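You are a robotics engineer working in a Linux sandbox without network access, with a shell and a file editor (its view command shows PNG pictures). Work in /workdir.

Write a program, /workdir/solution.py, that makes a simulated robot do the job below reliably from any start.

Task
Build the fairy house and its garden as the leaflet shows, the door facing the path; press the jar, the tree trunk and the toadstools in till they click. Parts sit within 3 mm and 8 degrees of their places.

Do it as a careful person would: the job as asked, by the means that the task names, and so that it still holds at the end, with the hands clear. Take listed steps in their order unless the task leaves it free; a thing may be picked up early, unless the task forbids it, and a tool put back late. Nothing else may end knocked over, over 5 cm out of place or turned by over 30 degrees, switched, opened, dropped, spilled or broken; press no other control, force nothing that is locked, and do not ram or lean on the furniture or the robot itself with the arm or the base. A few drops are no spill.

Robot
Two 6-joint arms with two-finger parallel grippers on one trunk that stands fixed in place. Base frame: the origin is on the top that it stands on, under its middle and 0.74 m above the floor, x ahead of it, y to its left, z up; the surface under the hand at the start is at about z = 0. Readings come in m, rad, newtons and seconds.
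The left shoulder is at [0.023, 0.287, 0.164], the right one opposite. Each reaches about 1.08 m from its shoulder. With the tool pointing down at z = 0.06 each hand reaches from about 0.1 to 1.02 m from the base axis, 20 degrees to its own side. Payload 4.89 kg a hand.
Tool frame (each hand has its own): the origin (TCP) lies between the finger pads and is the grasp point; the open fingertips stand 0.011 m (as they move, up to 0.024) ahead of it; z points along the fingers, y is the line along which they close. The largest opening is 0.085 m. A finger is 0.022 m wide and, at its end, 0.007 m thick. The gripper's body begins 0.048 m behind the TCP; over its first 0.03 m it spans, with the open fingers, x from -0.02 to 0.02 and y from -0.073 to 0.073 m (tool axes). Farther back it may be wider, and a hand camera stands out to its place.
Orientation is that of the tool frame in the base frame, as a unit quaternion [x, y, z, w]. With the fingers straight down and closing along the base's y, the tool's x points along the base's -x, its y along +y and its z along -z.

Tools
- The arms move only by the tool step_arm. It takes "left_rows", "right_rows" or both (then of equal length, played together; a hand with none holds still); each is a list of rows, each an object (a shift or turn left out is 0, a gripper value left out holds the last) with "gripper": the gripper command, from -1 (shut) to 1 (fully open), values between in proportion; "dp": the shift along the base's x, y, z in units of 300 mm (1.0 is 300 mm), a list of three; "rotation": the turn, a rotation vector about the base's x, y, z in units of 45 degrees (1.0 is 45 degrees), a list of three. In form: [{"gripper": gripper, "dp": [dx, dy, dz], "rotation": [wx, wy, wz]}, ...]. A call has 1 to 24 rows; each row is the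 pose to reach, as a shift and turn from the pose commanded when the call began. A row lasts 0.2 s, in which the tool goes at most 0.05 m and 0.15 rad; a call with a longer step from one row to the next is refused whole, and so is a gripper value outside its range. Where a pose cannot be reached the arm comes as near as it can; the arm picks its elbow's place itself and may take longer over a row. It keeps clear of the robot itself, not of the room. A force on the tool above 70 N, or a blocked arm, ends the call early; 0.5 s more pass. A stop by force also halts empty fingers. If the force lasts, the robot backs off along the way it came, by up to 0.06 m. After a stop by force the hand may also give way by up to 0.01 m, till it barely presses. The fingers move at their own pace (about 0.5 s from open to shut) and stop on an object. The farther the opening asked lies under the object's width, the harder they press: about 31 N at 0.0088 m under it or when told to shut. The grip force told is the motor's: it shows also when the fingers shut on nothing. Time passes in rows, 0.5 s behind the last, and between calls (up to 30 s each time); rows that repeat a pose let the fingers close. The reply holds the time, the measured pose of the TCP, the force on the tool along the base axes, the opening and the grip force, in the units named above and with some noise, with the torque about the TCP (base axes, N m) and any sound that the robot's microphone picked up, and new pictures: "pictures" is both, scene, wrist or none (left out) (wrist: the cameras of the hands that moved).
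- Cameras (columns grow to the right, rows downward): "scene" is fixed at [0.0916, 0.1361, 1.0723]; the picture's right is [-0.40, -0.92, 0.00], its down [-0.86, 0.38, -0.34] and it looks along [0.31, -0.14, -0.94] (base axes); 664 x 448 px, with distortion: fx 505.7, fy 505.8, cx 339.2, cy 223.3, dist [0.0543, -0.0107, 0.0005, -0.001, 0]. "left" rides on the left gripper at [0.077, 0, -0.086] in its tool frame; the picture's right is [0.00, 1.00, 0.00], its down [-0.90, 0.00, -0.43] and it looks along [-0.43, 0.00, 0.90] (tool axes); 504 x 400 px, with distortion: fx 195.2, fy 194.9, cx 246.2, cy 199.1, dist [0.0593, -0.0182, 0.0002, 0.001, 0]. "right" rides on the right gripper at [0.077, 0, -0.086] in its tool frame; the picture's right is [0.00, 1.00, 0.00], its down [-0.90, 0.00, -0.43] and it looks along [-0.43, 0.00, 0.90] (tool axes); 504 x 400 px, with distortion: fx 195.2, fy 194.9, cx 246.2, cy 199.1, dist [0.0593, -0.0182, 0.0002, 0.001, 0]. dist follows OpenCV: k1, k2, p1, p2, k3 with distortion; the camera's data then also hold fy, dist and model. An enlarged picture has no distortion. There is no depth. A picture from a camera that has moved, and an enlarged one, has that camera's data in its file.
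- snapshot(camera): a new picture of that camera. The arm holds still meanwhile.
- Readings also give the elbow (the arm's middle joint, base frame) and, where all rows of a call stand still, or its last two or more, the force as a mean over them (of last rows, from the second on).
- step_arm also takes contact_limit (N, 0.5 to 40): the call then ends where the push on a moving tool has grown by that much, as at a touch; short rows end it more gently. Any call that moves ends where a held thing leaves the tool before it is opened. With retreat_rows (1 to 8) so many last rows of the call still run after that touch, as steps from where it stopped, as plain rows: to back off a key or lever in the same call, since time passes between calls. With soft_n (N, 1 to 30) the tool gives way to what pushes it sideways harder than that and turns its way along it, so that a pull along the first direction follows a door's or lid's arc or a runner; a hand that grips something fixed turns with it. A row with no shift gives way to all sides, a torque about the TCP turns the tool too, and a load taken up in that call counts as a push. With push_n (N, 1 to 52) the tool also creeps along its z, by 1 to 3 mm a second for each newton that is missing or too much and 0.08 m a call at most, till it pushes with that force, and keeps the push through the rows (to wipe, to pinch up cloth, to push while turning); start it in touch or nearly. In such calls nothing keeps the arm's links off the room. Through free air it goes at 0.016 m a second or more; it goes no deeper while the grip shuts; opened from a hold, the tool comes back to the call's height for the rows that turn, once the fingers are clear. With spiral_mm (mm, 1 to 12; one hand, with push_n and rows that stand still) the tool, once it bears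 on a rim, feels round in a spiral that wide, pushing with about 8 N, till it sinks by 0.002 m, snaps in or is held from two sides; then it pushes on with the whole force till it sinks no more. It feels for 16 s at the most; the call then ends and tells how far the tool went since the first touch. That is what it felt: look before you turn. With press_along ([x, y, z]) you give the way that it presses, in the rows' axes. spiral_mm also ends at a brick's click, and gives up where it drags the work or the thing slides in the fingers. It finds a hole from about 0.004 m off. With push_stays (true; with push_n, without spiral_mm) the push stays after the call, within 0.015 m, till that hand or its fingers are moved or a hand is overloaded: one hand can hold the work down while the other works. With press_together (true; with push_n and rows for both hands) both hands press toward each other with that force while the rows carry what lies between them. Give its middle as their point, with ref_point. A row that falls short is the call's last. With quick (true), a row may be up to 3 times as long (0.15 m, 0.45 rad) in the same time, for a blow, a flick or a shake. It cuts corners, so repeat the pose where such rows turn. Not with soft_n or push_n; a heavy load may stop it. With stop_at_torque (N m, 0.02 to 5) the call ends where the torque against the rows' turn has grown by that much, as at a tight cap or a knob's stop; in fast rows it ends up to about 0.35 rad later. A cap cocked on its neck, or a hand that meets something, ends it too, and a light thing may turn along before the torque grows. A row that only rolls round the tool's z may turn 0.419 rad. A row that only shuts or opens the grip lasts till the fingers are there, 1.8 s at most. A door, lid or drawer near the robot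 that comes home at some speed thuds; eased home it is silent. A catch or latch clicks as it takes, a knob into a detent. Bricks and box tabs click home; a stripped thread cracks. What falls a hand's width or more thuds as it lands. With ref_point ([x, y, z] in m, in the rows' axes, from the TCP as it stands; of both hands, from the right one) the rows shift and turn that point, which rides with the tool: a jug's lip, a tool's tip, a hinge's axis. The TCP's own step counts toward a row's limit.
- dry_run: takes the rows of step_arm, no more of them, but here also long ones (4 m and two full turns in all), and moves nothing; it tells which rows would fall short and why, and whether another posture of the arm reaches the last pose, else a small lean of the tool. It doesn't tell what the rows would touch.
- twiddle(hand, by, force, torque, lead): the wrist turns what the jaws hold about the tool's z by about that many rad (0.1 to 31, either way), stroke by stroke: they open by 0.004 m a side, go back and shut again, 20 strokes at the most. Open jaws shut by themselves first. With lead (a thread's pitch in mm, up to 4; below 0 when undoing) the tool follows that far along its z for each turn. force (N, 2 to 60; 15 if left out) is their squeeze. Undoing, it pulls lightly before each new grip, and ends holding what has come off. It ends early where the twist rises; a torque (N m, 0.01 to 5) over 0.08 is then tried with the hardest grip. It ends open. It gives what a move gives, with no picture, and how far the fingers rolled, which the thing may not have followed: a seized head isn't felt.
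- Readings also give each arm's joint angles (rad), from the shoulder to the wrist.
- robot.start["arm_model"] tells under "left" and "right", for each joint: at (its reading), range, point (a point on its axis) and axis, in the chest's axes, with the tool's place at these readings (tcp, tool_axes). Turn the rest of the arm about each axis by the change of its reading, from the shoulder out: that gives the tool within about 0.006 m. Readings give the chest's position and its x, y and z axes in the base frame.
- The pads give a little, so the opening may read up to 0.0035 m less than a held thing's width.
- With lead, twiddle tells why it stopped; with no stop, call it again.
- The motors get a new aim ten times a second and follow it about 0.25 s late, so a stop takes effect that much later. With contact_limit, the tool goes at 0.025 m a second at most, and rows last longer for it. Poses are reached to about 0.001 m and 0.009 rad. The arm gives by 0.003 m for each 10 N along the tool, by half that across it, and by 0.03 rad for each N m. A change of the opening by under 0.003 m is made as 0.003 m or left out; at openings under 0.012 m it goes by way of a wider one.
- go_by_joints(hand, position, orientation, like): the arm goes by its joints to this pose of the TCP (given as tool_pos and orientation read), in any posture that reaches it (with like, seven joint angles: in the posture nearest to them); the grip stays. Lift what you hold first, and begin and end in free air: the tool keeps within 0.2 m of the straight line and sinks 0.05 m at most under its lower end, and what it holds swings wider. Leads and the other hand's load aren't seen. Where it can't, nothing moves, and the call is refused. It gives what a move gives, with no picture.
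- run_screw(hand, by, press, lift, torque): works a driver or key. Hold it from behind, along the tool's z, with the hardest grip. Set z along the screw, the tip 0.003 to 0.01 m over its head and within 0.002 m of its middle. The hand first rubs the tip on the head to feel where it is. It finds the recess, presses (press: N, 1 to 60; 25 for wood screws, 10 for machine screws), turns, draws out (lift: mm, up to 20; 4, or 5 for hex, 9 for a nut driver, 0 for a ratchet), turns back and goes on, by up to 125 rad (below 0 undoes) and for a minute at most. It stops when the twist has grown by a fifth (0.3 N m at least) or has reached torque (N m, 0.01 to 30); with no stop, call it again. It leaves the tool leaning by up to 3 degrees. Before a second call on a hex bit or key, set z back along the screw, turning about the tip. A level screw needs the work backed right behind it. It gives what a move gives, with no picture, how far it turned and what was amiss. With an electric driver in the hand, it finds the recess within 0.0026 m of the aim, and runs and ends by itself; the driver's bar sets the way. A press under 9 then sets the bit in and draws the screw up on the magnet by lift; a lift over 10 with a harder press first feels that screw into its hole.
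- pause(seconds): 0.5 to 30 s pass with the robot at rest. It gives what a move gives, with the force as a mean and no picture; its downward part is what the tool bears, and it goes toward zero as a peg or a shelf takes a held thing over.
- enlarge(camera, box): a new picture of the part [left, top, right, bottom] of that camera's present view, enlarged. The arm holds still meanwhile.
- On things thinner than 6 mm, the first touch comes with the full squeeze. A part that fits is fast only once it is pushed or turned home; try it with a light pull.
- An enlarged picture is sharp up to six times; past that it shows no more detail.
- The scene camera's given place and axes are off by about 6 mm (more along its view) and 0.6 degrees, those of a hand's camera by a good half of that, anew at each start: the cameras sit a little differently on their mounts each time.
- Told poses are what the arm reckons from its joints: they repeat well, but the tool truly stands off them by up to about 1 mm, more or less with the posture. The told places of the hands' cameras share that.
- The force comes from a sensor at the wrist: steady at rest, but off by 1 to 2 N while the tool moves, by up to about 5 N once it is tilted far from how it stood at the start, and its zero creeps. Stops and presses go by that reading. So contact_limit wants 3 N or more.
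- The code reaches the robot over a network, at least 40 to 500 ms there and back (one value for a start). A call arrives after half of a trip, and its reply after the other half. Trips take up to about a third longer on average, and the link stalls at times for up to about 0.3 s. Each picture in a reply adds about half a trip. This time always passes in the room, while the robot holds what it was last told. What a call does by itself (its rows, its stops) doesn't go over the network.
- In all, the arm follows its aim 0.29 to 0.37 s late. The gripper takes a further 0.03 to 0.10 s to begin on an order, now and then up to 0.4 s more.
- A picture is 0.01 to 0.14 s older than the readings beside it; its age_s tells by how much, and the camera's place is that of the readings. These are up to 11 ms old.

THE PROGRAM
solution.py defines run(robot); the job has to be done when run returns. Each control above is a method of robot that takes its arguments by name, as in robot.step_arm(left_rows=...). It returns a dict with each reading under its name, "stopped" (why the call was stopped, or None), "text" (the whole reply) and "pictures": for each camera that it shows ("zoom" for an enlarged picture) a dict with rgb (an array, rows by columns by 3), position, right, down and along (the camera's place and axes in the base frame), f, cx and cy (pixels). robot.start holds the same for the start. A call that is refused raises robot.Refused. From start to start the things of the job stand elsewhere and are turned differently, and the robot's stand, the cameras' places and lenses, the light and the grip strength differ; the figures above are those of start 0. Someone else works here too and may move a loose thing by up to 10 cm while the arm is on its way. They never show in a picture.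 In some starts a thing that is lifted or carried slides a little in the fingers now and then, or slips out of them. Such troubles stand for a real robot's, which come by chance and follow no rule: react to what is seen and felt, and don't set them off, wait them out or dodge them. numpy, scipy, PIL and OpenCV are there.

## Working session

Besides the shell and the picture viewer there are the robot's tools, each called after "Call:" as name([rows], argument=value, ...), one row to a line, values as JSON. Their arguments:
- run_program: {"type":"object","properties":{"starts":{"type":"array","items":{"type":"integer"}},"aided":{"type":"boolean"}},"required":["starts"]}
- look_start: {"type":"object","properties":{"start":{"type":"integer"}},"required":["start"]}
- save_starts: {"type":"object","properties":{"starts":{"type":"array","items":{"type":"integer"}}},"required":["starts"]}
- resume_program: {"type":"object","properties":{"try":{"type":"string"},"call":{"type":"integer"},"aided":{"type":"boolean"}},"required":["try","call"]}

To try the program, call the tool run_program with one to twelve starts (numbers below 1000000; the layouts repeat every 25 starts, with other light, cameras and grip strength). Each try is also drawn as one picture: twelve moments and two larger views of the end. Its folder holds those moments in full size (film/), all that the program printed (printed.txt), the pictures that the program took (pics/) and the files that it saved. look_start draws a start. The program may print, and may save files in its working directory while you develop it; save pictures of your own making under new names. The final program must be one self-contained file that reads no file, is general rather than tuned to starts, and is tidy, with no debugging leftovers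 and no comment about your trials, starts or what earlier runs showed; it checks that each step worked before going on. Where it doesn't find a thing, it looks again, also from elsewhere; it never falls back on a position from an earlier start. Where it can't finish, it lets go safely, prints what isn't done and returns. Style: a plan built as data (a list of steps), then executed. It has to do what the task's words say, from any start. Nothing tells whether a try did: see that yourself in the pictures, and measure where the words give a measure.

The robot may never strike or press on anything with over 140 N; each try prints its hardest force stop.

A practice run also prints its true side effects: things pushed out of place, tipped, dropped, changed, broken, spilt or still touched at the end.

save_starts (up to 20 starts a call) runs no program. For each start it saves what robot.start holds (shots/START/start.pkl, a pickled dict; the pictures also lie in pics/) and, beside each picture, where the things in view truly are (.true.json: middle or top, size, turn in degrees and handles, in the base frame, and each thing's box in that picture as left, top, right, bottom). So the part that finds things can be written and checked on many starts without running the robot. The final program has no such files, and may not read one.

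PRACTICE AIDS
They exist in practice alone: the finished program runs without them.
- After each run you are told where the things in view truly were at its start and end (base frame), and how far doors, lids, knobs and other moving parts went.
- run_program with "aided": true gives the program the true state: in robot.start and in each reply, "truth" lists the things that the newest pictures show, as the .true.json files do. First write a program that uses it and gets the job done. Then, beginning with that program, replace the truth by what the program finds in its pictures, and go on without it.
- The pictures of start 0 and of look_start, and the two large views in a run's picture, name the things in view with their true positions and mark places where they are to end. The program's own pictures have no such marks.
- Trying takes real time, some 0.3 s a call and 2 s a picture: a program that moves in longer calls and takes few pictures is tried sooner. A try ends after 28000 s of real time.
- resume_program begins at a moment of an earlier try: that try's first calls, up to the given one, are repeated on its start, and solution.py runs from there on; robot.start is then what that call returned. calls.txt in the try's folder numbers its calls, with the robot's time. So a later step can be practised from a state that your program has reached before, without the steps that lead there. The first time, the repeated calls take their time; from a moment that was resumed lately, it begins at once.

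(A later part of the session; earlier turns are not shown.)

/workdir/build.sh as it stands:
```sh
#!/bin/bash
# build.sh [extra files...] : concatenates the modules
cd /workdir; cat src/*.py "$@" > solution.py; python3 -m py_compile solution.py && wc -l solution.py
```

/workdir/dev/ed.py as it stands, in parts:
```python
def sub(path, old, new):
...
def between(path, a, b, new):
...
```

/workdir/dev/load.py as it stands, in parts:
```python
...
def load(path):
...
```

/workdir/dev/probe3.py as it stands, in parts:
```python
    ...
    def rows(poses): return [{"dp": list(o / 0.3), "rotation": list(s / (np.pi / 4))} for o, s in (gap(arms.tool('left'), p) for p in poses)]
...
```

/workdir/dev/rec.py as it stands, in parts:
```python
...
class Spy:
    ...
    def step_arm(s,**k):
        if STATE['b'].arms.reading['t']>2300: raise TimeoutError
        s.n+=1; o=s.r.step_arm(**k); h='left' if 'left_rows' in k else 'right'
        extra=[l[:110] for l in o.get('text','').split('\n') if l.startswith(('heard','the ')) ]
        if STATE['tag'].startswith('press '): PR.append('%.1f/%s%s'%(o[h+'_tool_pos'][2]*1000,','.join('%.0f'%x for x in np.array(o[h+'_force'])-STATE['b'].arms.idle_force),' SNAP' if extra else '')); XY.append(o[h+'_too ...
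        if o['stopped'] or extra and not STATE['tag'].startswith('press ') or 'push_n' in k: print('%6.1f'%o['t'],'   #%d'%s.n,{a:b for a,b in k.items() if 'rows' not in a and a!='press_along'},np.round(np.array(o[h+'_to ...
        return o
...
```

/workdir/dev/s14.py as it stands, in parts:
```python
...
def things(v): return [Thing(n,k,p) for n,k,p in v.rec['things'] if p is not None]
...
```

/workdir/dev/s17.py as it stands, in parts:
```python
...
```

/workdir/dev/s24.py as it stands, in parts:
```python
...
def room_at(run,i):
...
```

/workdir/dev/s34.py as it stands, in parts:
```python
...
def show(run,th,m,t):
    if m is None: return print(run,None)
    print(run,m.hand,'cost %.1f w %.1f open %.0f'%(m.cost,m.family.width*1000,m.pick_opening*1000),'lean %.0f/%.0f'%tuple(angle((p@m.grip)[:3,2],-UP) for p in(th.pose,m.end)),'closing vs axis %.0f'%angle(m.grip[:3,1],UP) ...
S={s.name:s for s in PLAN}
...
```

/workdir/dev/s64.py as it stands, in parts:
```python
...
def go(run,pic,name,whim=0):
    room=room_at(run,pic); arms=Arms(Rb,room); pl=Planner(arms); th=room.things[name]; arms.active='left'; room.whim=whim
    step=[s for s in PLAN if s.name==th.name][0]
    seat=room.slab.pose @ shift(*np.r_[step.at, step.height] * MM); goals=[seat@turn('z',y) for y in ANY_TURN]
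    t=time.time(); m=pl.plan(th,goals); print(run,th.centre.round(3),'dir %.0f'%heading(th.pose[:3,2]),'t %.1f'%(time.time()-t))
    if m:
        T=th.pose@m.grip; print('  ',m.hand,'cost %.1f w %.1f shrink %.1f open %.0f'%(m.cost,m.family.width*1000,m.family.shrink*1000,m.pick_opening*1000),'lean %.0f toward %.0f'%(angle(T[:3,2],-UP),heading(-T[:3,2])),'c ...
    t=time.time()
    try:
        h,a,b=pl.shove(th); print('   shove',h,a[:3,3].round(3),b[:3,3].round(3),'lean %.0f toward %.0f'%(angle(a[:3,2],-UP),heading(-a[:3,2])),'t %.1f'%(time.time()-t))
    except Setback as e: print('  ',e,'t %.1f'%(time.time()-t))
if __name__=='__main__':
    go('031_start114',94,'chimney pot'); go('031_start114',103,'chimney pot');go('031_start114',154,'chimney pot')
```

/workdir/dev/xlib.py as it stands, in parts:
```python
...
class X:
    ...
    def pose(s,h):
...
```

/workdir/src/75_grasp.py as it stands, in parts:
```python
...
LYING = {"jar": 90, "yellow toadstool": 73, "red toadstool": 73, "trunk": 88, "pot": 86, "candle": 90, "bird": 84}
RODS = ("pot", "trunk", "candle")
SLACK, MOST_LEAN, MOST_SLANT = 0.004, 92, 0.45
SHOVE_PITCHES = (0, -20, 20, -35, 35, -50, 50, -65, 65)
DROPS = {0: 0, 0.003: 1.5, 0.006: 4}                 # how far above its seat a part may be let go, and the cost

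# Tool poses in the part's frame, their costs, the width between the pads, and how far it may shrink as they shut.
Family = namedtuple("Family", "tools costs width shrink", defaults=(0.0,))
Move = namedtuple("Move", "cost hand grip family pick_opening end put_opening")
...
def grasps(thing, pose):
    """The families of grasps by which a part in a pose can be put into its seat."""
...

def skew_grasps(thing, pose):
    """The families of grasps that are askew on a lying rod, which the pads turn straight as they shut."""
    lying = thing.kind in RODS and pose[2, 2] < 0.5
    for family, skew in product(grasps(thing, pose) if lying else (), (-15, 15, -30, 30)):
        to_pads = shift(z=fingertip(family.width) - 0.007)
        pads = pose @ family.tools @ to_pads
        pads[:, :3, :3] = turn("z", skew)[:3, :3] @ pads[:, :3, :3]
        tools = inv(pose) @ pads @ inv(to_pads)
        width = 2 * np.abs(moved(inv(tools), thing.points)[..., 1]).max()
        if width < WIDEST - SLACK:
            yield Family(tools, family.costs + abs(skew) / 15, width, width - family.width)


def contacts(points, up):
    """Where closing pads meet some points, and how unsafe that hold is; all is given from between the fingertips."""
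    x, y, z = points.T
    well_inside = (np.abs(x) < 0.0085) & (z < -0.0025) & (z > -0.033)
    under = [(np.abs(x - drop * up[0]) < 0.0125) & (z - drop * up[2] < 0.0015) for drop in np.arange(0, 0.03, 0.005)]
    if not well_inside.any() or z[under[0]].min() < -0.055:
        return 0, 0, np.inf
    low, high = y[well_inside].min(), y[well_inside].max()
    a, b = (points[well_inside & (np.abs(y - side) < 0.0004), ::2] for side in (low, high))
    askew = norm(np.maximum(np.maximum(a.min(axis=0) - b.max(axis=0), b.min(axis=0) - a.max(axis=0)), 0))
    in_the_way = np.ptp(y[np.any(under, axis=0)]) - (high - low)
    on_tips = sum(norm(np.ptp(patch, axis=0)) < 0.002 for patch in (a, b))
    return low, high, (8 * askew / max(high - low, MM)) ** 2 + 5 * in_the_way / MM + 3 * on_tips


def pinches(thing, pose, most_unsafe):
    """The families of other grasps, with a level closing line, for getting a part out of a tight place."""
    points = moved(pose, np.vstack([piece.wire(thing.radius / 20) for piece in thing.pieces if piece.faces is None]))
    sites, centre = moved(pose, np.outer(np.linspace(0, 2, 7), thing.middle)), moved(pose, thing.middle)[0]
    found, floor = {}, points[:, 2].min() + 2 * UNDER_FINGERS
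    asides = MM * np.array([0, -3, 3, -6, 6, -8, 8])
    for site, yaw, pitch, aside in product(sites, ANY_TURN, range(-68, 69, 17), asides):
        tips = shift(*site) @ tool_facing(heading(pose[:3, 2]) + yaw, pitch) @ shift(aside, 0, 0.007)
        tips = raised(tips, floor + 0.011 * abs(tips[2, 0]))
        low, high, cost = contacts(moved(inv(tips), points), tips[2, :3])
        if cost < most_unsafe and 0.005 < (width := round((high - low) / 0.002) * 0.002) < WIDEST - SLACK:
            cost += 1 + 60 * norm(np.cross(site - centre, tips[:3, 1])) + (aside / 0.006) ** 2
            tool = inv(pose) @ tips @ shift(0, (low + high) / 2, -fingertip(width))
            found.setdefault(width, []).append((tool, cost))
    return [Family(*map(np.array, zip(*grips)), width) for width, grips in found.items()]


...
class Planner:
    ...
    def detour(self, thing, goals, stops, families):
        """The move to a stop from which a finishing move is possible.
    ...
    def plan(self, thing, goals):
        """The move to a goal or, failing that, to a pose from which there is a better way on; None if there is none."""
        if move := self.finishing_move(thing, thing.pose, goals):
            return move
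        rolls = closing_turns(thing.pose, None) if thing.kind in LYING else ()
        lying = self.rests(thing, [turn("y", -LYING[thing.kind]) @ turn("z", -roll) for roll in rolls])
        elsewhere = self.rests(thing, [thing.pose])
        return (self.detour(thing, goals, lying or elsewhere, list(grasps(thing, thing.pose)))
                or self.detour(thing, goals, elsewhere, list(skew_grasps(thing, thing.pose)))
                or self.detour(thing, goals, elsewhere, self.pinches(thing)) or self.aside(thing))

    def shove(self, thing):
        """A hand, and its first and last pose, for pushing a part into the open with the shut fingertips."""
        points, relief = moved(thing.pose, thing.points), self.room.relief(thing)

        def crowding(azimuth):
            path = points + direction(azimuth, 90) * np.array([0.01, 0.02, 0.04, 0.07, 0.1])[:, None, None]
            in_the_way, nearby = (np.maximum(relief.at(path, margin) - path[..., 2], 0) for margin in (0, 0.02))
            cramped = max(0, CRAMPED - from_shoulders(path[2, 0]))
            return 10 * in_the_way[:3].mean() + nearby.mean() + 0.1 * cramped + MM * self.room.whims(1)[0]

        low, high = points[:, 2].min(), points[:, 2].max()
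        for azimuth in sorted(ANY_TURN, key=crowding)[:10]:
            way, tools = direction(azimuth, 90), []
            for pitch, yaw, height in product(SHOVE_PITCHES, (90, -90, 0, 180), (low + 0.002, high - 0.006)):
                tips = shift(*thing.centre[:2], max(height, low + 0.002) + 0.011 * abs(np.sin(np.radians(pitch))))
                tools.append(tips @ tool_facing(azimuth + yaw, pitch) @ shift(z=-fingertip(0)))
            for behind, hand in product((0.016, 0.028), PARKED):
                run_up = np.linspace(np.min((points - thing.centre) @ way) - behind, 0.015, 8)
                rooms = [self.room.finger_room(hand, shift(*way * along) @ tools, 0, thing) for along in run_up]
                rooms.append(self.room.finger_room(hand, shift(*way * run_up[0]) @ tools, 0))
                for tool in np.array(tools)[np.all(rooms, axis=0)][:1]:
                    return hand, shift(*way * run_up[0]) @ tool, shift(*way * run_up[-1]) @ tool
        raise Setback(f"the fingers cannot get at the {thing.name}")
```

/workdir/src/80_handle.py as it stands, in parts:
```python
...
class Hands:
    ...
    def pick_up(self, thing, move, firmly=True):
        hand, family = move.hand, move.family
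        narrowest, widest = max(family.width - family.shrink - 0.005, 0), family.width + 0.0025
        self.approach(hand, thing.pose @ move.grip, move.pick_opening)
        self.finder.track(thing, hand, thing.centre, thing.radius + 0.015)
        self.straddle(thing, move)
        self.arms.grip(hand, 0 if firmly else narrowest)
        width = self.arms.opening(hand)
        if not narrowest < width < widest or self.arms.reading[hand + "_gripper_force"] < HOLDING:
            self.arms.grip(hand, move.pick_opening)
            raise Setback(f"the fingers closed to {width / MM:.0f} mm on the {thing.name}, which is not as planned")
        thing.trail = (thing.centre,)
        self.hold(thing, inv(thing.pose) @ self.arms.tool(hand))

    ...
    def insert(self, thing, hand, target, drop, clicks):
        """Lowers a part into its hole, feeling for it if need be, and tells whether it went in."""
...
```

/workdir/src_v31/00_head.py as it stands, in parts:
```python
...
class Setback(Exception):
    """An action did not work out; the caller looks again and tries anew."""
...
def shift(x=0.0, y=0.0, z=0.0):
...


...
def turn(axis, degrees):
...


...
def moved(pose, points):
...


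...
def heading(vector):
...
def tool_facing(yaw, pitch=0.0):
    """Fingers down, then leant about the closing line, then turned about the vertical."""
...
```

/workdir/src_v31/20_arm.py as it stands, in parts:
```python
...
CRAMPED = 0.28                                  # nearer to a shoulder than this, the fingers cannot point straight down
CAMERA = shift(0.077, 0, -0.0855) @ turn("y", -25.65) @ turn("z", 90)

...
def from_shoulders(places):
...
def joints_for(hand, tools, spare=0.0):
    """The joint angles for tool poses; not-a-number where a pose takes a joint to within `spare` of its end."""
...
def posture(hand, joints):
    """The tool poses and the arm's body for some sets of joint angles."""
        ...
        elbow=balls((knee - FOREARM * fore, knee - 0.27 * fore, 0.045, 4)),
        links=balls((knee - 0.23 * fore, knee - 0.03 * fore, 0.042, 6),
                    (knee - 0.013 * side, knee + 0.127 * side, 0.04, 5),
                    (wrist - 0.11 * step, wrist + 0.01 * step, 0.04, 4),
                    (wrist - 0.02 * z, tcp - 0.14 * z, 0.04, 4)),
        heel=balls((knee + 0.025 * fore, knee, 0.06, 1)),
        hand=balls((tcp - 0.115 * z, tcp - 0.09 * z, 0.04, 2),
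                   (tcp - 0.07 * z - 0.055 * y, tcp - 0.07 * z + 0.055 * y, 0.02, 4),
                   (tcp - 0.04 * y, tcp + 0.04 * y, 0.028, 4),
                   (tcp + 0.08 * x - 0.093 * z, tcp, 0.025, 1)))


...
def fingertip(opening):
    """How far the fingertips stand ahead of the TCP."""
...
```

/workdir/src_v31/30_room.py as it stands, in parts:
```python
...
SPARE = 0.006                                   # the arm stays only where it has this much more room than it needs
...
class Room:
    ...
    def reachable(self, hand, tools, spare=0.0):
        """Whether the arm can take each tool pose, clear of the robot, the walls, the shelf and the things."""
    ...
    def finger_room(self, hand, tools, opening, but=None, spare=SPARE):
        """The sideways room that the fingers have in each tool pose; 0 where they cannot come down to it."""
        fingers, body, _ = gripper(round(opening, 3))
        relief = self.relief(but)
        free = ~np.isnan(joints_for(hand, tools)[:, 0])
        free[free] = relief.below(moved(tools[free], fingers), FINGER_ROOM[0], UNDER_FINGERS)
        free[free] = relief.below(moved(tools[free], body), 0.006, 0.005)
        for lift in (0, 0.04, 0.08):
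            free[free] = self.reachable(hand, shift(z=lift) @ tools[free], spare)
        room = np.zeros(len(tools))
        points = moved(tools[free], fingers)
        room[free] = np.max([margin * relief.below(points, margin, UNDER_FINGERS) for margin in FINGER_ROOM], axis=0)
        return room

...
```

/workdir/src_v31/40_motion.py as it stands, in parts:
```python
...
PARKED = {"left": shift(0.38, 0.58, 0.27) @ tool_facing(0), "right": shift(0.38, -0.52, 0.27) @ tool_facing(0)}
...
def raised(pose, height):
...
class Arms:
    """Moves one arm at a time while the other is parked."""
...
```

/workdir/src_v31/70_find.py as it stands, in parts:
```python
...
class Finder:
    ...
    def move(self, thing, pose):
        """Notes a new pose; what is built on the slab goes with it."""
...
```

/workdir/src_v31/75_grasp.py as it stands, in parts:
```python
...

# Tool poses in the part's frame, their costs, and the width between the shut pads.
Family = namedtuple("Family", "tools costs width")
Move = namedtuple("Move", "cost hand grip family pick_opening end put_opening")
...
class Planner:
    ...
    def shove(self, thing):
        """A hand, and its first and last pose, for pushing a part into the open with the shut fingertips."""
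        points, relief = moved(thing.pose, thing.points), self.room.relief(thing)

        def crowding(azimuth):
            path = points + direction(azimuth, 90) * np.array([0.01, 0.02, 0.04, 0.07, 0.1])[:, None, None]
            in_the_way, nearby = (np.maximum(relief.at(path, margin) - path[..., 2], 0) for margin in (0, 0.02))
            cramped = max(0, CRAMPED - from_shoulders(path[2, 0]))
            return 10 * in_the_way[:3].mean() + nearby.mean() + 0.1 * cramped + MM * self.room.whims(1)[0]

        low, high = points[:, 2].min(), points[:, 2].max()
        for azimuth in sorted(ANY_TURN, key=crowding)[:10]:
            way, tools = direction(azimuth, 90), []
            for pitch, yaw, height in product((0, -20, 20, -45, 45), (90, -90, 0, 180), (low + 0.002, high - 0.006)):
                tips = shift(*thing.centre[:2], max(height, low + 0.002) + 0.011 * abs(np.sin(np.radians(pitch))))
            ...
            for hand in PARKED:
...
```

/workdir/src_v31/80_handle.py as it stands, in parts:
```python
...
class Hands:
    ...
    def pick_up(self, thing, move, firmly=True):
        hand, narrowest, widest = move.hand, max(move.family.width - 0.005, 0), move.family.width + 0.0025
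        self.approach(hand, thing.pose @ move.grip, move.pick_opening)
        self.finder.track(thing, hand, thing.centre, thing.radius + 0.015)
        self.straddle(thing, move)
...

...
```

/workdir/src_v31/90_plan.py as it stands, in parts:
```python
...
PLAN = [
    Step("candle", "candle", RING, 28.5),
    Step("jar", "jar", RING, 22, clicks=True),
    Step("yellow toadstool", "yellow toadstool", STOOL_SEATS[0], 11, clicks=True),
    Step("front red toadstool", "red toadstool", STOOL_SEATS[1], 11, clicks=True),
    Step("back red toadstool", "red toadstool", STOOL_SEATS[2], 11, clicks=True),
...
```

View /workdir/dev/a.png

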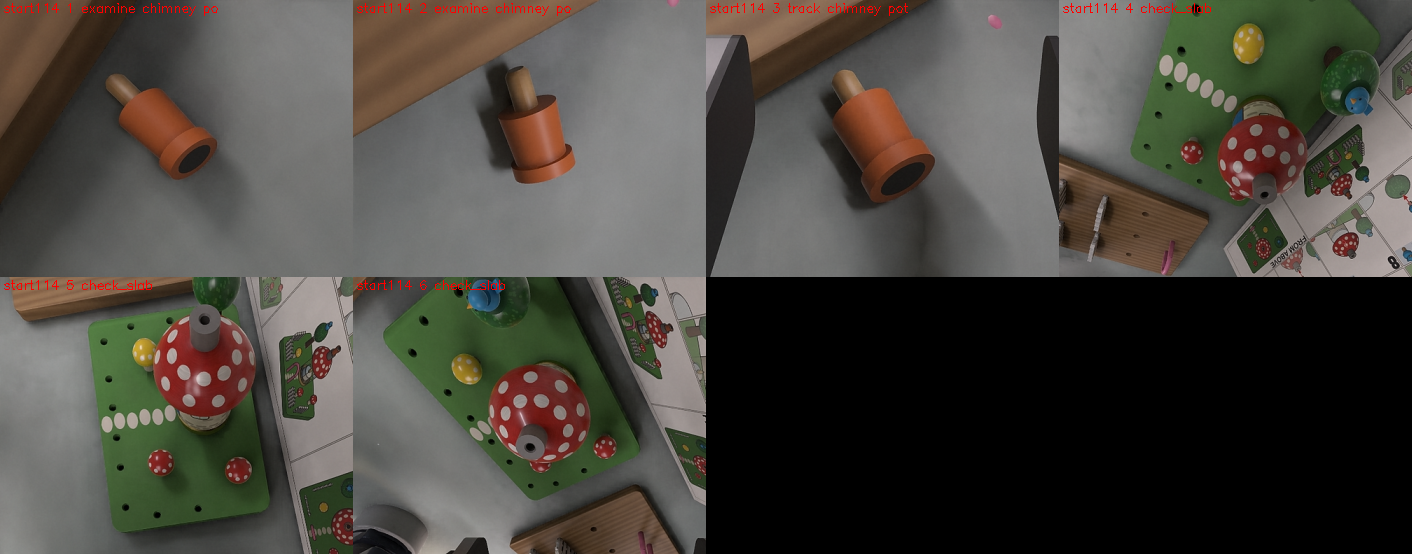

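```bash
cd /workdir; python3 - <<'E'
import glob,re,collections
REG={'jar':(58,),'toadstool':(26,),'pot':(16,),'bird':(16,15,14,13,12),'crown':(43,),'fence':(6,58),'arch':(9,43),'trunk':(14,15,16),'candle':(36,),'roof':(21,)}
S=collections.Counter()
for f in sorted(glob.glob('runs/0[2-3]*_start*/log.txt')):
    if not 23<=int(f[5:8])<=31: continue
    L=open(f).read().split('\n')
    for i,l in enumerate(L):
        m=re.match(r'\s*[\d.]+ PLAN (.*?) #\d+ (\w+) cost ([\d.]+) w (\d+) open \S+ lean (\d+)',l)
        if not m or l.endswith('SEAT'): continue
        kind=m[1].split()[-1]
        if int(m[4]) in REG[kind]: continue
        nxt=[]
        for k in L[i+1:i+14]:
            if 'examine' in k: break
            nxt.append(k)
        S[(int(m[5]),kind,int(m[4]),not any(' ! ' in k for k in nxt))]+=1
for k,v in sorted(S.items()):
    if k[0]>20: print(k,v)
E
cp src_v31/75_grasp.py src/75_grasp.py; cp src_v31/80_handle.py src/80_handle.py
python3 - <<'E'
import sys; sys.path.insert(0,'/workdir/dev')
from ed import sub, between
p='/workdir/src/75_grasp.py'
sub(p,'range(-68, 69, 17), asides)','range(-34, 35, 17), asides)')
sub(p,'''DROPS = {''','''PUSHES = [(pitch, yaw) for pitch in (0, -20, 20, -35, 35, -50, 50, -62, 62)      # the tool's lean and its turn
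          for yaw in (90, -90, 60, -60, 120, -120, 0, 180) if abs(pitch) < 60 or yaw % 180]
DROPS = {''')
sub(p,'''            for pitch, yaw, height in product((0, -20, 20, -45, 45), (90, -90, 0, 180), (low + 0.002, high - 0.006)):''','''            for (pitch, yaw), height in product(PUSHES, (low + 0.002, high - 0.006)):''')
between(p,'''            run_up = np.linspace(''','''        raise Setback(f"the fingers cannot get at''','''            for behind, hand in product((0.016, 0.026), PARKED):
                run_up = np.linspace(np.min((points - thing.centre) @ way) - behind, 0.015, 8)
                rooms = [self.room.finger_room(hand, shift(*way * along) @ tools, 0, thing) for along in run_up]
                rooms.append(self.room.finger_room(hand, shift(*way * run_up[0]) @ tools, 0))
                for tool in np.array(tools)[np.all(rooms, axis=0)][:1]:
                    return hand, shift(*way * run_up[0]) @ tool, shift(*way * run_up[-1]) @ tool
''')
sub('/workdir/dev/s64.py',"w %.1f shrink %.1f open %.0f'%(m.cost,m.family.width*1000,m.family.shrink*1000,","w %.1f open %.0f'%(m.cost,m.family.width*1000,")
sub('/workdir/dev/s64.py',"go('031_start114',103,'chimney pot');go('031_start114',154,'chimney pot')","go('027_start64',104,'chimney pot');go('026_start39',91,'chimney pot');go('035_start114',12,'chimney pot')")
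sub('/workdir/dev/s64.py',"print('   shove',h,","print('   shove az %.0f'%heading(b[:3,3]-a[:3,3]),h,")
E
./build.sh; cd dev; OPENBLAS_NUM_THREADS=1 python3 s64.py
```

```text
(34, 'pot', 24, True) 4
(34, 'toadstool', 22, False) 6
(34, 'toadstool', 22, True) 1
(34, 'toadstool', 32, True) 1
(34, 'toadstool', 42, True) 3
(51, 'bird', 22, True) 5
(51, 'pot', 24, False) 1
(68, 'pot', 24, False) 7
2060 solution.py
031_start114 [0.211 0.437 0.008] dir 85 t 4.1
   left cost 16.7 w 22.0 open 30 lean 34 toward 25 closing 115 [0.374 0.375 0.025]
   the fingers cannot get at the chimney pot t 5.4
027_start64 [0.212 0.436 0.008] dir 85 t 4.3
   left cost 18.5 w 22.0 open 30 lean 34 toward 25 closing 115 [0.374 0.374 0.025]
   shove az 0 left [0.207 0.436 0.034] [0.246 0.436 0.034] lean 50 toward -0 t 3.4
026_start39 [0.212 0.436 0.008] dir 85 t 4.4
   left cost 17.4 w 22.0 open 30 lean 34 toward 25 closing 115 [0.374 0.374 0.025]
   shove az 0 left [0.207 0.436 0.034] [0.246 0.436 0.034] lean 50 toward -0 t 3.3
035_start114 [0.213 0.428 0.008] dir 133 t 6.4
   the fingers cannot get at the chimney pot t 3.6
```

```bash
cd /workdir/dev; cat > s65.py <<'E'
from s24 import *
np.set_printoptions(linewidth=200,suppress=True)
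room=room_at('031_start114',94)
class Rb: start={}
arms=Arms(Rb,room); th=room.things['chimney pot']
c=moved(th.pose,np.array([0,0,.026]))[0]
for skew in (0,-8,-15,-22):
  for pitch in (60,67,72):
    T=shift(*c)@tool_facing(85+skew,pitch)@shift(z=0.007-fingertip(.016)); T=raised(T,0.021)
    out=[]
    for lift in (0,.04,.08):
        J=joints_for('left',(shift(z=lift)@T)[None]); b=posture('left',J)[1]; A=np.hstack([b.links,b.hand])[0]; B=b.root[0]
        D=(norm(A[:,None,:3]-B[None,:,:3],axis=-1)-A[:,None,3]-B[None,:,3])
        out.append([round(1000*x) for x in (D[:19].min(),D[19:21].min(),D[21:25].min(),D[25:29].min(),D[29].min())])
    print(skew,pitch,out,[float(room.finger_room('left',T[None],.02,th,sp)[0]) for sp in (SPARE,0)])
O=pickle.load(open('/workdir/runs/034_start114/probe.pkl','rb')); rows=[]
for T,J,cc,txt in O:
    ok='every row' in txt; bad='short: row 5 (' in txt
    if not(ok or bad): continue
    b=posture('left',J[None])[1]; A=np.hstack([b.links,b.hand])[0]; B=b.root[0]
    D=(norm(A[:,None,:3]-B[None,:,:3],axis=-1)-A[:,None,3]-B[None,:,3])
    rows.append((ok,D[:19].min(),D[19:21].min(),D[21:25].min(),D[25:29].min(),D[29].min()))
R=np.array(rows)
for k in range(1,6):
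    m=R[:,1:].argmin(axis=1)==k-1; print(k,'ok',np.sort(R[m&(R[:,0]==1),k])[:6].round(3),'bad',np.sort(R[m&(R[:,0]==0),k])[::-1][:6].round(3))
E
OPENBLAS_NUM_THREADS=1 python3 s65.py
```

```text
0 60 [[72, 74, 71, 35, 24], [74, 55, 60, 33, 22], [78, 44, 45, 1, 33]] [0.0, 0.0]
0 67 [[75, 84, 74, 36, 40], [77, 63, 68, 33, 35], [80, 51, 52, 2, 44]] [0.0, 0.0]
0 72 [[78, 91, 76, 36, 50], [79, 69, 73, 34, 45], [82, 56, 56, 2, 51]] [0.0, 0.0]
-8 60 [[75, 87, 83, 40, 41], [77, 70, 75, 40, 38], [81, 61, 62, 14, 48]] [0.0, 0.0]
-8 67 [[78, 97, 87, 41, 56], [80, 79, 83, 41, 52], [83, 68, 69, 15, 60]] [0.0, 0.0]
-8 72 [[81, 104, 89, 41, 67], [83, 84, 88, 41, 62], [85, 72, 73, 15, 65]] [0.0, 0.0]
-15 60 [[77, 98, 94, 45, 52], [79, 81, 88, 45, 50], [83, 73, 76, 25, 60]] [0.0, 0.0]
-15 67 [[81, 108, 98, 45, 68], [83, 90, 96, 45, 65], [86, 80, 83, 25, 71]] [0.0, 0.0]
-15 72 [[84, 115, 100, 46, 79], [85, 96, 100, 46, 74], [88, 84, 87, 26, 76]] [0.0, 0.0]
-22 60 [[79, 108, 104, 50, 63], [82, 92, 99, 49, 61], [85, 84, 87, 33, 70]] [0.0, 0.0]
-22 67 [[83, 118, 108, 50, 79], [85, 101, 106, 50, 76], [88, 91, 94, 34, 81]] [0.0, 0.0]
-22 72 [[86, 124, 110, 51, 90], [88, 107, 110, 51, 86], [90, 96, 98, 35, 87]] [0.0, 0.0]
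1 ok [0.037 0.04  0.041 0.041 0.041 0.042] bad [0.037 0.037 0.037 0.035 0.035 0.034]
2 ok [0.045 0.047] bad []
3 ok [0.03  0.031 0.031 0.032 0.032 0.034] bad []
4 ok [0.018 0.021 0.021 0.022 0.023 0.023] bad [0.037 0.036 0.034 0.034 0.033 0.032]
5 ok [0.031 0.031 0.032 0.032 0.033 0.034] bad []
```

```bash
cd /workdir; cp src_v31/75_grasp.py src_v31/20_arm.py src_v31/80_handle.py src/; python3 - <<'E'
import sys; sys.path.insert(0,'dev')
from ed import sub, between
sub('src/20_arm.py','''(tcp - 0.04 * y, tcp + 0.04 * y, 0.028, 4),''','''(tcp - 0.05 * y, tcp + 0.05 * y, 0.015, 4), (tcp, tcp, 0.033, 1),''')
p='src/75_grasp.py'
sub(p,'''# Tool poses in the part's frame, their costs, and the width between the shut pads.
Family = namedtuple("Family", "tools costs width")''','''# Tool poses in the part's frame, their costs, the width between the pads, and how far it may shrink as they shut.
Family = namedtuple("Family", "tools costs width shrink", defaults=(0.0,))''')
sub(p,'''SLACK, MOST_LEAN''','''RODS = ("pot", "trunk", "candle")
SLACK, MOST_LEAN''')
sub(p,'''def contacts(points, up):''','''def skew_grasps(thing, pose):
    """The families of grasps that are a little askew on a lying rod, which the pads turn straight as they shut."""
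    lying = thing.kind in RODS and pose[2, 2] < 0.5
    for family, skew in product(grasps(thing, pose) if lying else (), (-8, 8, -15, 15)):
        to_pads = shift(z=fingertip(family.width) - 0.007)
        pads = pose @ family.tools @ to_pads
        pads[:, :3, :3] = turn("z", skew)[:3, :3] @ pads[:, :3, :3]
        tools = inv(pose) @ pads @ inv(to_pads)
        width = 2 * np.abs(moved(inv(tools), thing.points)[..., 1]).max()
        yield Family(tools, family.costs + abs(skew) / 8, width, width - family.width)


def contacts(points, up):''')
sub(p,'''        return (self.detour(thing, goals, lying or elsewhere, list(grasps(thing, thing.pose)))
''','''        return (self.detour(thing, goals, lying or elsewhere, list(grasps(thing, thing.pose)))
                or self.detour(thing, goals, elsewhere, list(skew_grasps(thing, thing.pose)))
''')
sub(p,'range(-68, 69, 17), asides)','range(-51, 52, 17), asides)')
p='src/80_handle.py'
sub(p,'''        hand, narrowest, widest = move.hand, max(move.family.width - 0.005, 0), move.family.width + 0.0025
''','''        hand, family = move.hand, move.family
        narrowest, widest = max(family.width - family.shrink - 0.005, 0), family.width + 0.0025
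''')
sub('src/30_room.py','''        for lift in (0, 0.04, 0.08):
            free[free] = self.reachable(hand, shift(z=lift) @ tools[free], spare)
''','''        for lift in (0, 0.04, 0.08):
            tested = free & ((lift < 0.05) | (from_shoulders(tools[:, :3, 3]) > UNDER_A_SHOULDER))
            free[tested] = self.reachable(hand, shift(z=lift) @ tools[tested], spare)
''')
sub('src/20_arm.py','''CAMERA = shift''','''UNDER_A_SHOULDER = 0.19                         # nearer than this, the hand has to get out sideways before it rises far
CAMERA = shift''')
sub('dev/s64.py',"go('035_start114',12,'chimney pot')","go('035_start114',12,'chimney pot');go('031_start118',123,'chimney pot')")
sub('dev/s65.py',"D[25:29].min(),D[29].min()))\nR","D[25:30].min(),D[30].min()))\nR")
E
./build.sh; cd dev; OPENBLAS_NUM_THREADS=1 python3 s65.py | tail -5 & OPENBLAS_NUM_THREADS=1 python3 s64.py; wait
```

```text
2075 solution.py
1 ok [0.037 0.04  0.041 0.041 0.041 0.042] bad [0.037 0.037 0.037 0.035 0.035 0.034]
2 ok [0.045 0.047] bad []
3 ok [0.03  0.031 0.031 0.032 0.032 0.034] bad []
4 ok [0.018 0.021 0.022 0.022 0.022 0.024] bad [0.04  0.035 0.035 0.035 0.032 0.032]
5 ok [0.031 0.031 0.032 0.032 0.033 0.034] bad []
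031_start114 [0.211 0.437 0.008] dir 85 t 2.1
   left cost 7.6 w 26.4 open 40 lean 58 toward 70 closing 160 [0.344 0.33  0.025]
   shove az 15 left [0.204 0.435 0.035] [0.243 0.445 0.035] lean 45 toward 15 t 0.3
027_start64 [0.212 0.436 0.008] dir 85 t 1.7
   left cost 6.9 w 26.4 open 40 lean 58 toward 70 closing 160 [0.344 0.329 0.025]
   shove az 15 left [0.206 0.434 0.035] [0.244 0.445 0.035] lean 45 toward 15 t 0.4
026_start39 [0.212 0.436 0.008] dir 85 t 1.9
   left cost 7.0 w 26.4 open 40 lean 59 toward 70 closing 160 [0.344 0.329 0.025]
   shove az 15 left [0.205 0.435 0.035] [0.243 0.445 0.035] lean 45 toward 15 t 0.3
035_start114 [0.213 0.428 0.008] dir 133 t 5.1
   left cost 17.1 w 20.0 open 28 lean 51 toward 58 closing 148 [0.355 0.334 0.025]
   the fingers cannot get at the chimney pot t 0.9
031_start118 [0.228 0.338 0.008] dir 67 t 1.4
   left cost 4.7 w 21.2 open 35 lean 46 toward -105 closing -15 [0.279 0.239 0.025]
   shove az 15 left [0.206 0.314 0.035] [0.247 0.325 0.035] lean 45 toward -75 t 0.1
```

```bash
cd /workdir; ./build.sh dev/resume.py dev/rec.py; sed -i 's/>2300: raise/>900: raise/' solution.py
```

```text
2178 solution.py
```

Call:
resume_program(try="031_start114", call=376, aided=true)

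```text
start 114: the program ran to its end; ended at 793 s after 45 calls; force stops 0; side effects: none; picture: runs/036_start114/film.png
truly, at the start (base frame, m): garden slab middle [0.332, 0.059, 0.016], turned -91.0 degrees; small electric candle middle [0.215, 0.219, 0.037], turned 90.0 degrees; spotted roof middle [0.35, 0.361, 0.043], turned 91.0 degrees; tree crown middle [0.238, 0.371, 0.037], turned 91.0 degrees; little bird middle [0.27, 0.318, 0.024], turned -89.0 degrees; picket fence middle [0.175, -0.168, 0.029], turned -90.0 degrees; picket fence middle [0.175, -0.262, 0.029], turned -90.0 degrees; picket fence middle [0.23, -0.168, 0.029], turned -90.0 degrees; picket fence middle [0.23, -0.262, 0.029], turned -90.0 degrees; garden arch middle [0.35, -0.215, 0.042], turned -90.0 degrees; cottage jar middle [0.364, 0.269, 0.057], turned -54.0 degrees; tree trunk middle [0.305, 0.243, 0.043], turned 91.0 degrees; toadstool middle [0.238, -0.342, 0.01], turned -64.0 degrees; toadstool middle [0.366, -0.348, 0.01], turned -46.0 degrees; toadstool middle [0.241, -0.1, 0.01], turned -152.0 degrees; fairy house leaflet middle [0.539, 0.027, 0.133], turned -90.0 degrees
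truly, at the end (base frame, m): garden slab middle [0.332, 0.059, 0.016], turned -91.0 degrees; spotted roof middle [0.363, 0.059, 0.117], turned 43.0 degrees; chimney pot middle [0.362, 0.06, 0.146], turned 30.0 degrees; tree crown middle [0.389, 0.145, 0.081], turned 63.0 degrees; little bird middle [0.39, 0.145, 0.106], turned -91.0 degrees; picket fence middle [0.175, -0.168, 0.029], turned -90.0 degrees; picket fence middle [0.175, -0.262, 0.029], turned -90.0 degrees; picket fence middle [0.23, -0.168, 0.029], turned -90.0 degrees; picket fence middle [0.23, -0.262, 0.029], turned -90.0 degrees; garden arch middle [0.35, -0.215, 0.042], turned -90.0 degrees; cottage jar middle [0.362, 0.058, 0.061], turned -90.0 degrees; tree trunk middle [0.389, 0.144, 0.047], turned 80.0 degrees; toadstool middle [0.383, -0.02, 0.032], turned 162.0 degrees; toadstool middle [0.309, 0.001, 0.032], turned -78.0 degrees; toadstool middle [0.312, 0.118, 0.032], turned -157.0 degrees; yellow t-shirt middle [0.483, 0.619, 0.032], its own corners (two of the hem, then the upper outer ends) [[0.404, 0.615, 0.001], [0.476, 0.623, 0.001], [0.532, 0.521, 0.001], [0.428, 0.696, 0.001]], the middle of its top edge [0.567, 0.596, 0.005], 21% lying open
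The fairy house and its garden are built.
10 pictures, t 792.6 cpu 10
```

```bash
cd /workdir; grep -v hunch runs/036_start114/log.txt | cut -c1-190 | head -24
```

```text
 717.5 examine chimney pot pic 2 0.80 [211.3, 437.0, 7.7] tilt 89 dir 85 yaw 174 True | err [0.3, 1.0, -0.3] true tilt 88 yaw 174.0
 717.5 PLAN chimney pot #6 left cost 7.0 w 26 open 40/40 lean 59/59 to [345.0, 344.9, 25.7] tilt 89 dir 85 yaw 174 
 724.8 track chimney pot pic 3 sup 1.00 moved [-0.3, 0.8, 0.0] | err [-0.0, 1.8, -0.3] true tilt 88 yaw 174.0
 729.9   lower short 0.6
 731.9   holding 16.3 16 N
 739.7    #16 {'contact_limit': 4.5} [351.4, 366.5, 41.8] [-1.6, 2.7, 0.3] 0.0163  in row 10 (left hand): touch; the commanded pose now lies on the row's line, as far along as []
 739.7   lower short 1.0
 748.9 examine chimney pot pic 5 0.80 [344.3, 343.2, 25.8] tilt 89 dir 78 yaw 168 True | err [-0.7, 1.2, -0.2] true tilt 88 yaw 167.0
 748.9 PLAN chimney pot #23 left cost 4.2 w 16 open 30/30 lean 66/22 to [361.9, 59.2, 146.0] tilt 0 dir -17 yaw 44 SEAT
 755.4 track chimney pot pic 6 sup 0.93 moved [-0.1, 0.9, -0.0] | err [-0.8, 2.1, -0.2] true tilt 88 yaw 167.0
 760.0   lower short 0.5
 761.3   holding 15.6 27 N
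 769.8 in_hand chimney pot pic 7 sup 0.98 foot moved [-1.2, 0.5, -1.6] rot 3 belief | err [0.7, -0.8, 3.1]  seen | err [-0.5, 0.4, 1.4] true tilt 3 yaw 30.0
 769.8 track roof pic 8 sup 0.79 moved [-0.2, 0.2, 0.0] | err [-0.8, 0.8, -0.1] true tilt 0 yaw 43.0
 775.4    #36 {'contact_limit': 4.5} [353.6, 69.4, 174.4] [-2.0, 0.0, 1.0] 0.0156  in row 13 (left hand): touch; the commanded pose now lies on the row's line, as far along as []
 775.4   lower short 3.6
 784.8 examine chimney pot pic 10 0.78 [362.0, 60.0, 146.8] tilt 0 dir -147 yaw 45 True | err [0.0, 0.0, 0.8] true tilt 0 yaw 30.0
 784.8 BUILT chimney pot [0.1, 0.8, 0.8] 0.0 cpu 10
```

```bash
cd /workdir; for r in 028_start68 031_start118 024_start43; do echo $r; grep -v hunch runs/$r/log.txt | grep -E "yellow" | grep -E "examine|PLAN|SHOVE| ! (pick|shove)" | cut -c1-150; done; grep -E "^ *[0-9.]+ +! (pick_up|seat|transfer|track|in_hand)" runs/031_start1{02,13,19}/log.txt | grep -v "! pick_up" | cut -c1-190; ./build.sh; cd dev; python3 s17.py 031_start118 $(grep -m1 "examine yellow" ../runs/031_start118/log.txt | sed -E 's/.*pic ([0-9]+).*/\1/' | awk '{print $1-1","$1","$1+1}')
```

```text
028_start68
 267.1 examine yellow toadstool pic 37 0.72 [295.6, -425.6, 10.2] tilt 72 dir -18 yaw 69 True | err [0.6, -0.6, 0.2] true tilt 72 yaw 149.0
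 267.1 PLAN yellow toadstool #125 right cost 14.1 w 22 open 28/36 lean 0/0 to [330.0, -136.8, 32.2] tilt 72 dir 42 yaw 129 
 355.9 examine yellow toadstool pic 49 0.76 [327.1, -183.9, 10.0] tilt 72 dir 160 yaw -110 True | err [0.1, -0.9, 0.0] true tilt 72 yaw 84.0
 373.5 SHOVE yellow toadstool left [363.3, -175.5, 46.9, 116.4, -116.4, 20.5] [312.1, -175.5, 46.9]
 421.4 examine yellow toadstool pic 54 0.24 None True 
 443.7 examine yellow toadstool pic 59 0.77 [327.7, -184.2, 10.3] tilt 71 dir 156 yaw -116 True | err [-0.3, -0.2, 0.3] true tilt 72 yaw 83.0
 460.7 SHOVE yellow toadstool left [363.6, -175.7, 47.3, 116.4, -116.4, 20.5] [312.7, -175.7, 47.3]
 509.3 examine yellow toadstool pic 64 0.23 None True 
 530.6 examine yellow toadstool pic 69 0.63 [317.0, -184.3, 16.9] tilt 116 dir 154 yaw -116 True | err [0.0, -0.3, -0.1] true tilt 115 yaw 42.0
 530.6 PLAN yellow toadstool #232 right cost 3.4 w 14 open 22/28 lean 0/0 to [180.0, -61.6, 16.9] tilt 116 dir -26 yaw 64 
 596.1 examine yellow toadstool pic 72 0.72 [179.1, -66.9, 17.0] tilt 116 dir -21 yaw 69 True | err [0.1, -0.9, -0.0] true tilt 117 yaw -150.0
 596.1 PLAN yellow toadstool #252 left cost 8.7 w 26 open 40/40 lean 41/75 to [305.7, 11.0, 35.1] tilt 0 dir 21 yaw -44 SEAT
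 655.2 examine yellow toadstool pic 77 0.84 [305.6, 10.8, 36.1] tilt 0 dir -115 yaw -55 True | err [0.6, -0.2, -0.9] true tilt 0 yaw -162.0
 684.4 examine yellow toadstool pic 82 0.84 [305.4, 10.8, 32.3] tilt 0 dir -88 yaw -51 True | err [0.4, -0.2, 0.3] true tilt 1 yaw -162.0
031_start118
 127.7 examine yellow toadstool pic 20 0.14 None True 
 139.6 examine yellow toadstool pic 22 0.67 [295.3, -425.0, 10.7] tilt 70 dir -19 yaw 72 True | err [0.3, 0.0, 0.7] true tilt 72 yaw 149.0
 297.6 examine yellow toadstool pic 41 0.70 [295.6, -425.4, 10.3] tilt 71 dir -18 yaw 73 True | err [0.6, -0.4, 0.3] true tilt 72 yaw 149.0
 297.6 PLAN yellow toadstool #145 right cost 13.4 w 22 open 28/36 lean 0/0 to [330.0, -136.7, 32.3] tilt 71 dir 42 yaw 133 
 319.9   ! pick_up the fingers closed to 15 mm on the yellow toadstool, which is not as planned
 355.7 examine yellow toadstool pic 50 0.74 [284.6, -434.9, 10.1] tilt 72 dir 31 yaw 122 True | err [0.6, 0.1, 0.1] true tilt 72 yaw 170.0
 355.7 PLAN yellow toadstool #173 right cost 4.8 w 42 open 48/56 lean 17/17 to [270.0, -137.5, 32.1] tilt 72 dir 61 yaw 152 
 394.2 examine yellow toadstool pic 53 0.81 [268.8, -137.8, 32.8] tilt 69 dir 61 yaw 153 True | err [0.8, 0.2, 0.8] true tilt 73 yaw -160.0
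 394.2 PLAN yellow toadstool #192 right cost 1.9 w 26 open 40/40 lean 32/37 to [305.4, 10.1, 32.1] tilt 0 dir -4 yaw 121 SEAT
 417.2   ! pick_up the fingers met something on their way to the yellow toadstool
 447.6 examine yellow toadstool pic 62 0.83 [268.4, -138.4, 32.0] tilt 72 dir 61 yaw 154 True | err [0.4, -0.4, -0.0] true tilt 73 yaw -160.0
 447.6 PLAN yellow toadstool #222 left cost 2.4 w 26 open 40/40 lean 35/37 to [305.6, 10.2, 32.1] tilt 0 dir 7 yaw 76 SEAT
 474.9   ! pick_up the fingers met something on their way to the yellow toadstool
 508.0 examine yellow toadstool pic 71 0.84 [268.6, -138.4, 32.2] tilt 71 dir 61 yaw 155 True | err [0.6, -0.4, 0.2] true tilt 73 yaw -160.0
 508.0 PLAN yellow toadstool #256 left cost 2.1 w 26 open 40/40 lean 26/45 to [305.5, 10.5, 32.1] tilt 0 dir 30 yaw 61 SEAT
 552.8 examine yellow toadstool pic 75 0.84 [305.8, 10.2, 32.2] tilt 0 dir -55 yaw 61 True | err [0.8, -0.8, 0.2] true tilt 1 yaw 126.0
024_start43
 119.5 examine yellow toadstool pic 20 0.23 None True 
 127.8 examine yellow toadstool pic 22 0.22 None True 
 324.2 examine yellow toadstool pic 49 0.66 [296.3, -424.9, 10.1] tilt 72 dir -18 yaw 72 True | err [1.3, 0.1, 0.1] true tilt 72 yaw 149.0
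 324.2 PLAN yellow toadstool #155 right cost 12.9 w 22 open 28/36 lean 0/0 to [330.0, -136.0, 32.1] tilt 72 dir 42 yaw 132 
 341.7   ! pick_up the fingers closed to 17 mm on the yellow toadstool, which is not as planned
 375.4 examine yellow toadstool pic 58 0.80 [286.2, -434.4, 10.1] tilt 72 dir 27 yaw 117 True | err [0.2, 0.6, 0.1] true tilt 73 yaw 166.0
 375.4 PLAN yellow toadstool #182 right cost 4.6 w 42 open 48/56 lean 17/17 to [285.0, -135.2, 32.1] tilt 72 dir 57 yaw 147 
 413.1 examine yellow toadstool pic 61 0.87 [285.0, -134.9, 32.1] tilt 72 dir 58 yaw 146 True | err [1.0, 0.1, 0.1] true tilt 73 yaw -164.0
 413.1 PLAN yellow toadstool #201 right cost 2.5 w 26 open 40/40 lean 27/45 to [306.6, 12.4, 32.1] tilt 0 dir -67 yaw 121 SEAT
 460.1 examine yellow toadstool pic 66 0.88 [305.7, 11.7, 32.4] tilt 0 dir 19 yaw 119 True | err [-0.3, -0.3, 0.4] true tilt 2 yaw -160.0
runs/031_start102/log.txt: 657.0   ! transfer the fingers closed to 10 mm on the bird, which is not as planned
runs/031_start113/log.txt: 345.4   ! transfer the fingers closed to 17 mm on the front red toadstool, which is not as planned
runs/031_start113/log.txt: 721.2   ! transfer the fingers met something on their way to the bird
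runs/031_start113/log.txt: 804.5   ! transfer the fingers closed to 0 mm on the bird, which is not as planned
runs/031_start113/log.txt:1203.6   ! transfer stopped in row 5 (right hand): the held thing left the tool; the commanded pose is now the measured one
runs/031_start119/log.txt: 519.5   ! transfer stopped in row 3 (right hand): the held thing left the tool; the commanded pose is now the measured one
runs/031_start119/log.txt: 923.0   ! transfer stopped in row 4 (right hand): the held thing left the tool; the commanded pose is now the measured one
2075 solution.py
```

View /workdir/dev/a.png

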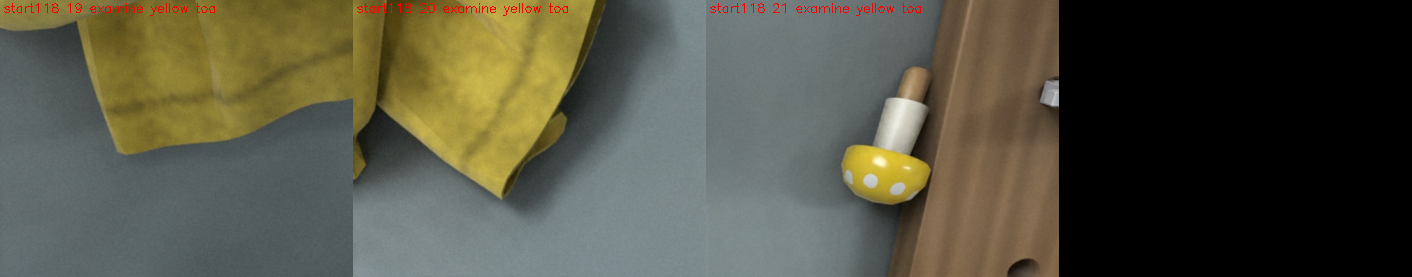

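```bash
cd /workdir; grep -v hunch runs/031_start118/log.txt | awk '$1>=394 && $1<=535' | grep -v check_slab | cut -c1-170; grep -c "fingers met" runs/0{26,27,28,30,31}_start*/printed.txt | grep -v ":0"; cd dev; python3 s17.py 031_start118 53,54,63,72
```

```text
 394.2 examine yellow toadstool pic 53 0.81 [268.8, -137.8, 32.8] tilt 69 dir 61 yaw 153 True | err [0.8, 0.2, 0.8] true tilt 73 yaw -160.0
 394.2 PLAN yellow toadstool #192 right cost 1.9 w 26 open 40/40 lean 32/37 to [305.4, 10.1, 32.1] tilt 0 dir -4 yaw 121 SEAT
 399.5 track yellow toadstool pic 54 sup 0.93 moved [0.4, 1.0, 0.0] | err [1.2, 1.2, 0.8] true tilt 73 yaw -160.0
 404.0    #197 {'contact_limit': 4.5} [278.3, -120.0, 56.4] [-0.5, -0.9, 2.2] 0.0399  in row 13 (right hand): touch; the commanded pose now lies on the row's line, as far
 404.0   lower short 5.3
 409.8    #200 {'contact_limit': 4.5} [276.7, -120.5, 57.3] [0.5, -0.7, 1.5] 0.0399  in row 12 (right hand): touch; the commanded pose now lies on the row's line, as far 
 409.8   lower short 6.2
 415.6    #203 {'contact_limit': 4.5} [278.7, -121.2, 57.4] [0.1, -0.2, 1.6] 0.0399  in row 12 (right hand): touch; the commanded pose now lies on the row's line, as far 
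 415.6   lower short 6.3
 417.2   ! pick_up the fingers met something on their way to the yellow toadstool
 417.2   ! transfer the fingers met something on their way to the yellow toadstool
 447.6 examine yellow toadstool pic 62 0.83 [268.4, -138.4, 32.0] tilt 72 dir 61 yaw 154 True | err [0.4, -0.4, -0.0] true tilt 73 yaw -160.0
 447.6 PLAN yellow toadstool #222 left cost 2.4 w 26 open 40/40 lean 35/37 to [305.6, 10.2, 32.1] tilt 0 dir 7 yaw 76 SEAT
 459.0 track yellow toadstool pic 63 sup 0.76 moved [0.5, 0.0, 0.0] | err [0.8, -0.4, -0.0] true tilt 73 yaw -160.0
 462.8    #229 {'contact_limit': 4.5} [276.9, -124.1, 61.9] [-1.6, -2.1, 2.7] 0.0403  in row 9 (left hand): touch; the commanded pose now lies on the row's line, as far a
 462.8   lower short 10.3
 468.1    #232 {'contact_limit': 4.5} [275.2, -123.3, 62.2] [-0.5, -2.9, 1.9] 0.0403  in row 10 (left hand): touch; the commanded pose now lies on the row's line, as far 
 468.1   lower short 10.6
 473.4    #235 {'contact_limit': 4.5} [278.0, -125.3, 62.1] [-1.6, -2.0, 2.0] 0.0403  in row 10 (left hand): touch; the commanded pose now lies on the row's line, as far 
 473.4   lower short 10.5
 474.9   ! pick_up the fingers met something on their way to the yellow toadstool
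 474.9   ! transfer the fingers met something on their way to the yellow toadstool
 508.0 examine yellow toadstool pic 71 0.84 [268.6, -138.4, 32.2] tilt 71 dir 61 yaw 155 True | err [0.6, -0.4, 0.2] true tilt 73 yaw -160.0
 508.0 PLAN yellow toadstool #256 left cost 2.1 w 26 open 40/40 lean 26/45 to [305.5, 10.5, 32.1] tilt 0 dir 30 yaw 61 SEAT
 515.8 track yellow toadstool pic 72 sup 0.83 moved [0.1, 0.1, 0.0] | err [0.6, -0.2, 0.2] true tilt 73 yaw -160.0
 520.9   lower short -0.2
 522.0   holding 25.1 41 N
 529.9 in_hand yellow toadstool pic 73 sup 0.93 foot moved [-0.5, 0.7, 0.5] rot 1 belief | err [0.3, -0.5, 0.1]  seen | err [-0.5, 0.3, 0.6] true tilt 1 yaw 126.0
 533.7    #271 {'contact_limit': 4.5} [296.4, 17.7, 64.6] [0.0, -2.6, 1.8] 0.0251  in row 8 (left hand): touch; the commanded pose now lies on the row's line, as far alon
 533.7   lower short 11.4
runs/026_start71/printed.txt:1
runs/027_start88/printed.txt:5
runs/031_start113/printed.txt:1
runs/031_start118/printed.txt:2
```

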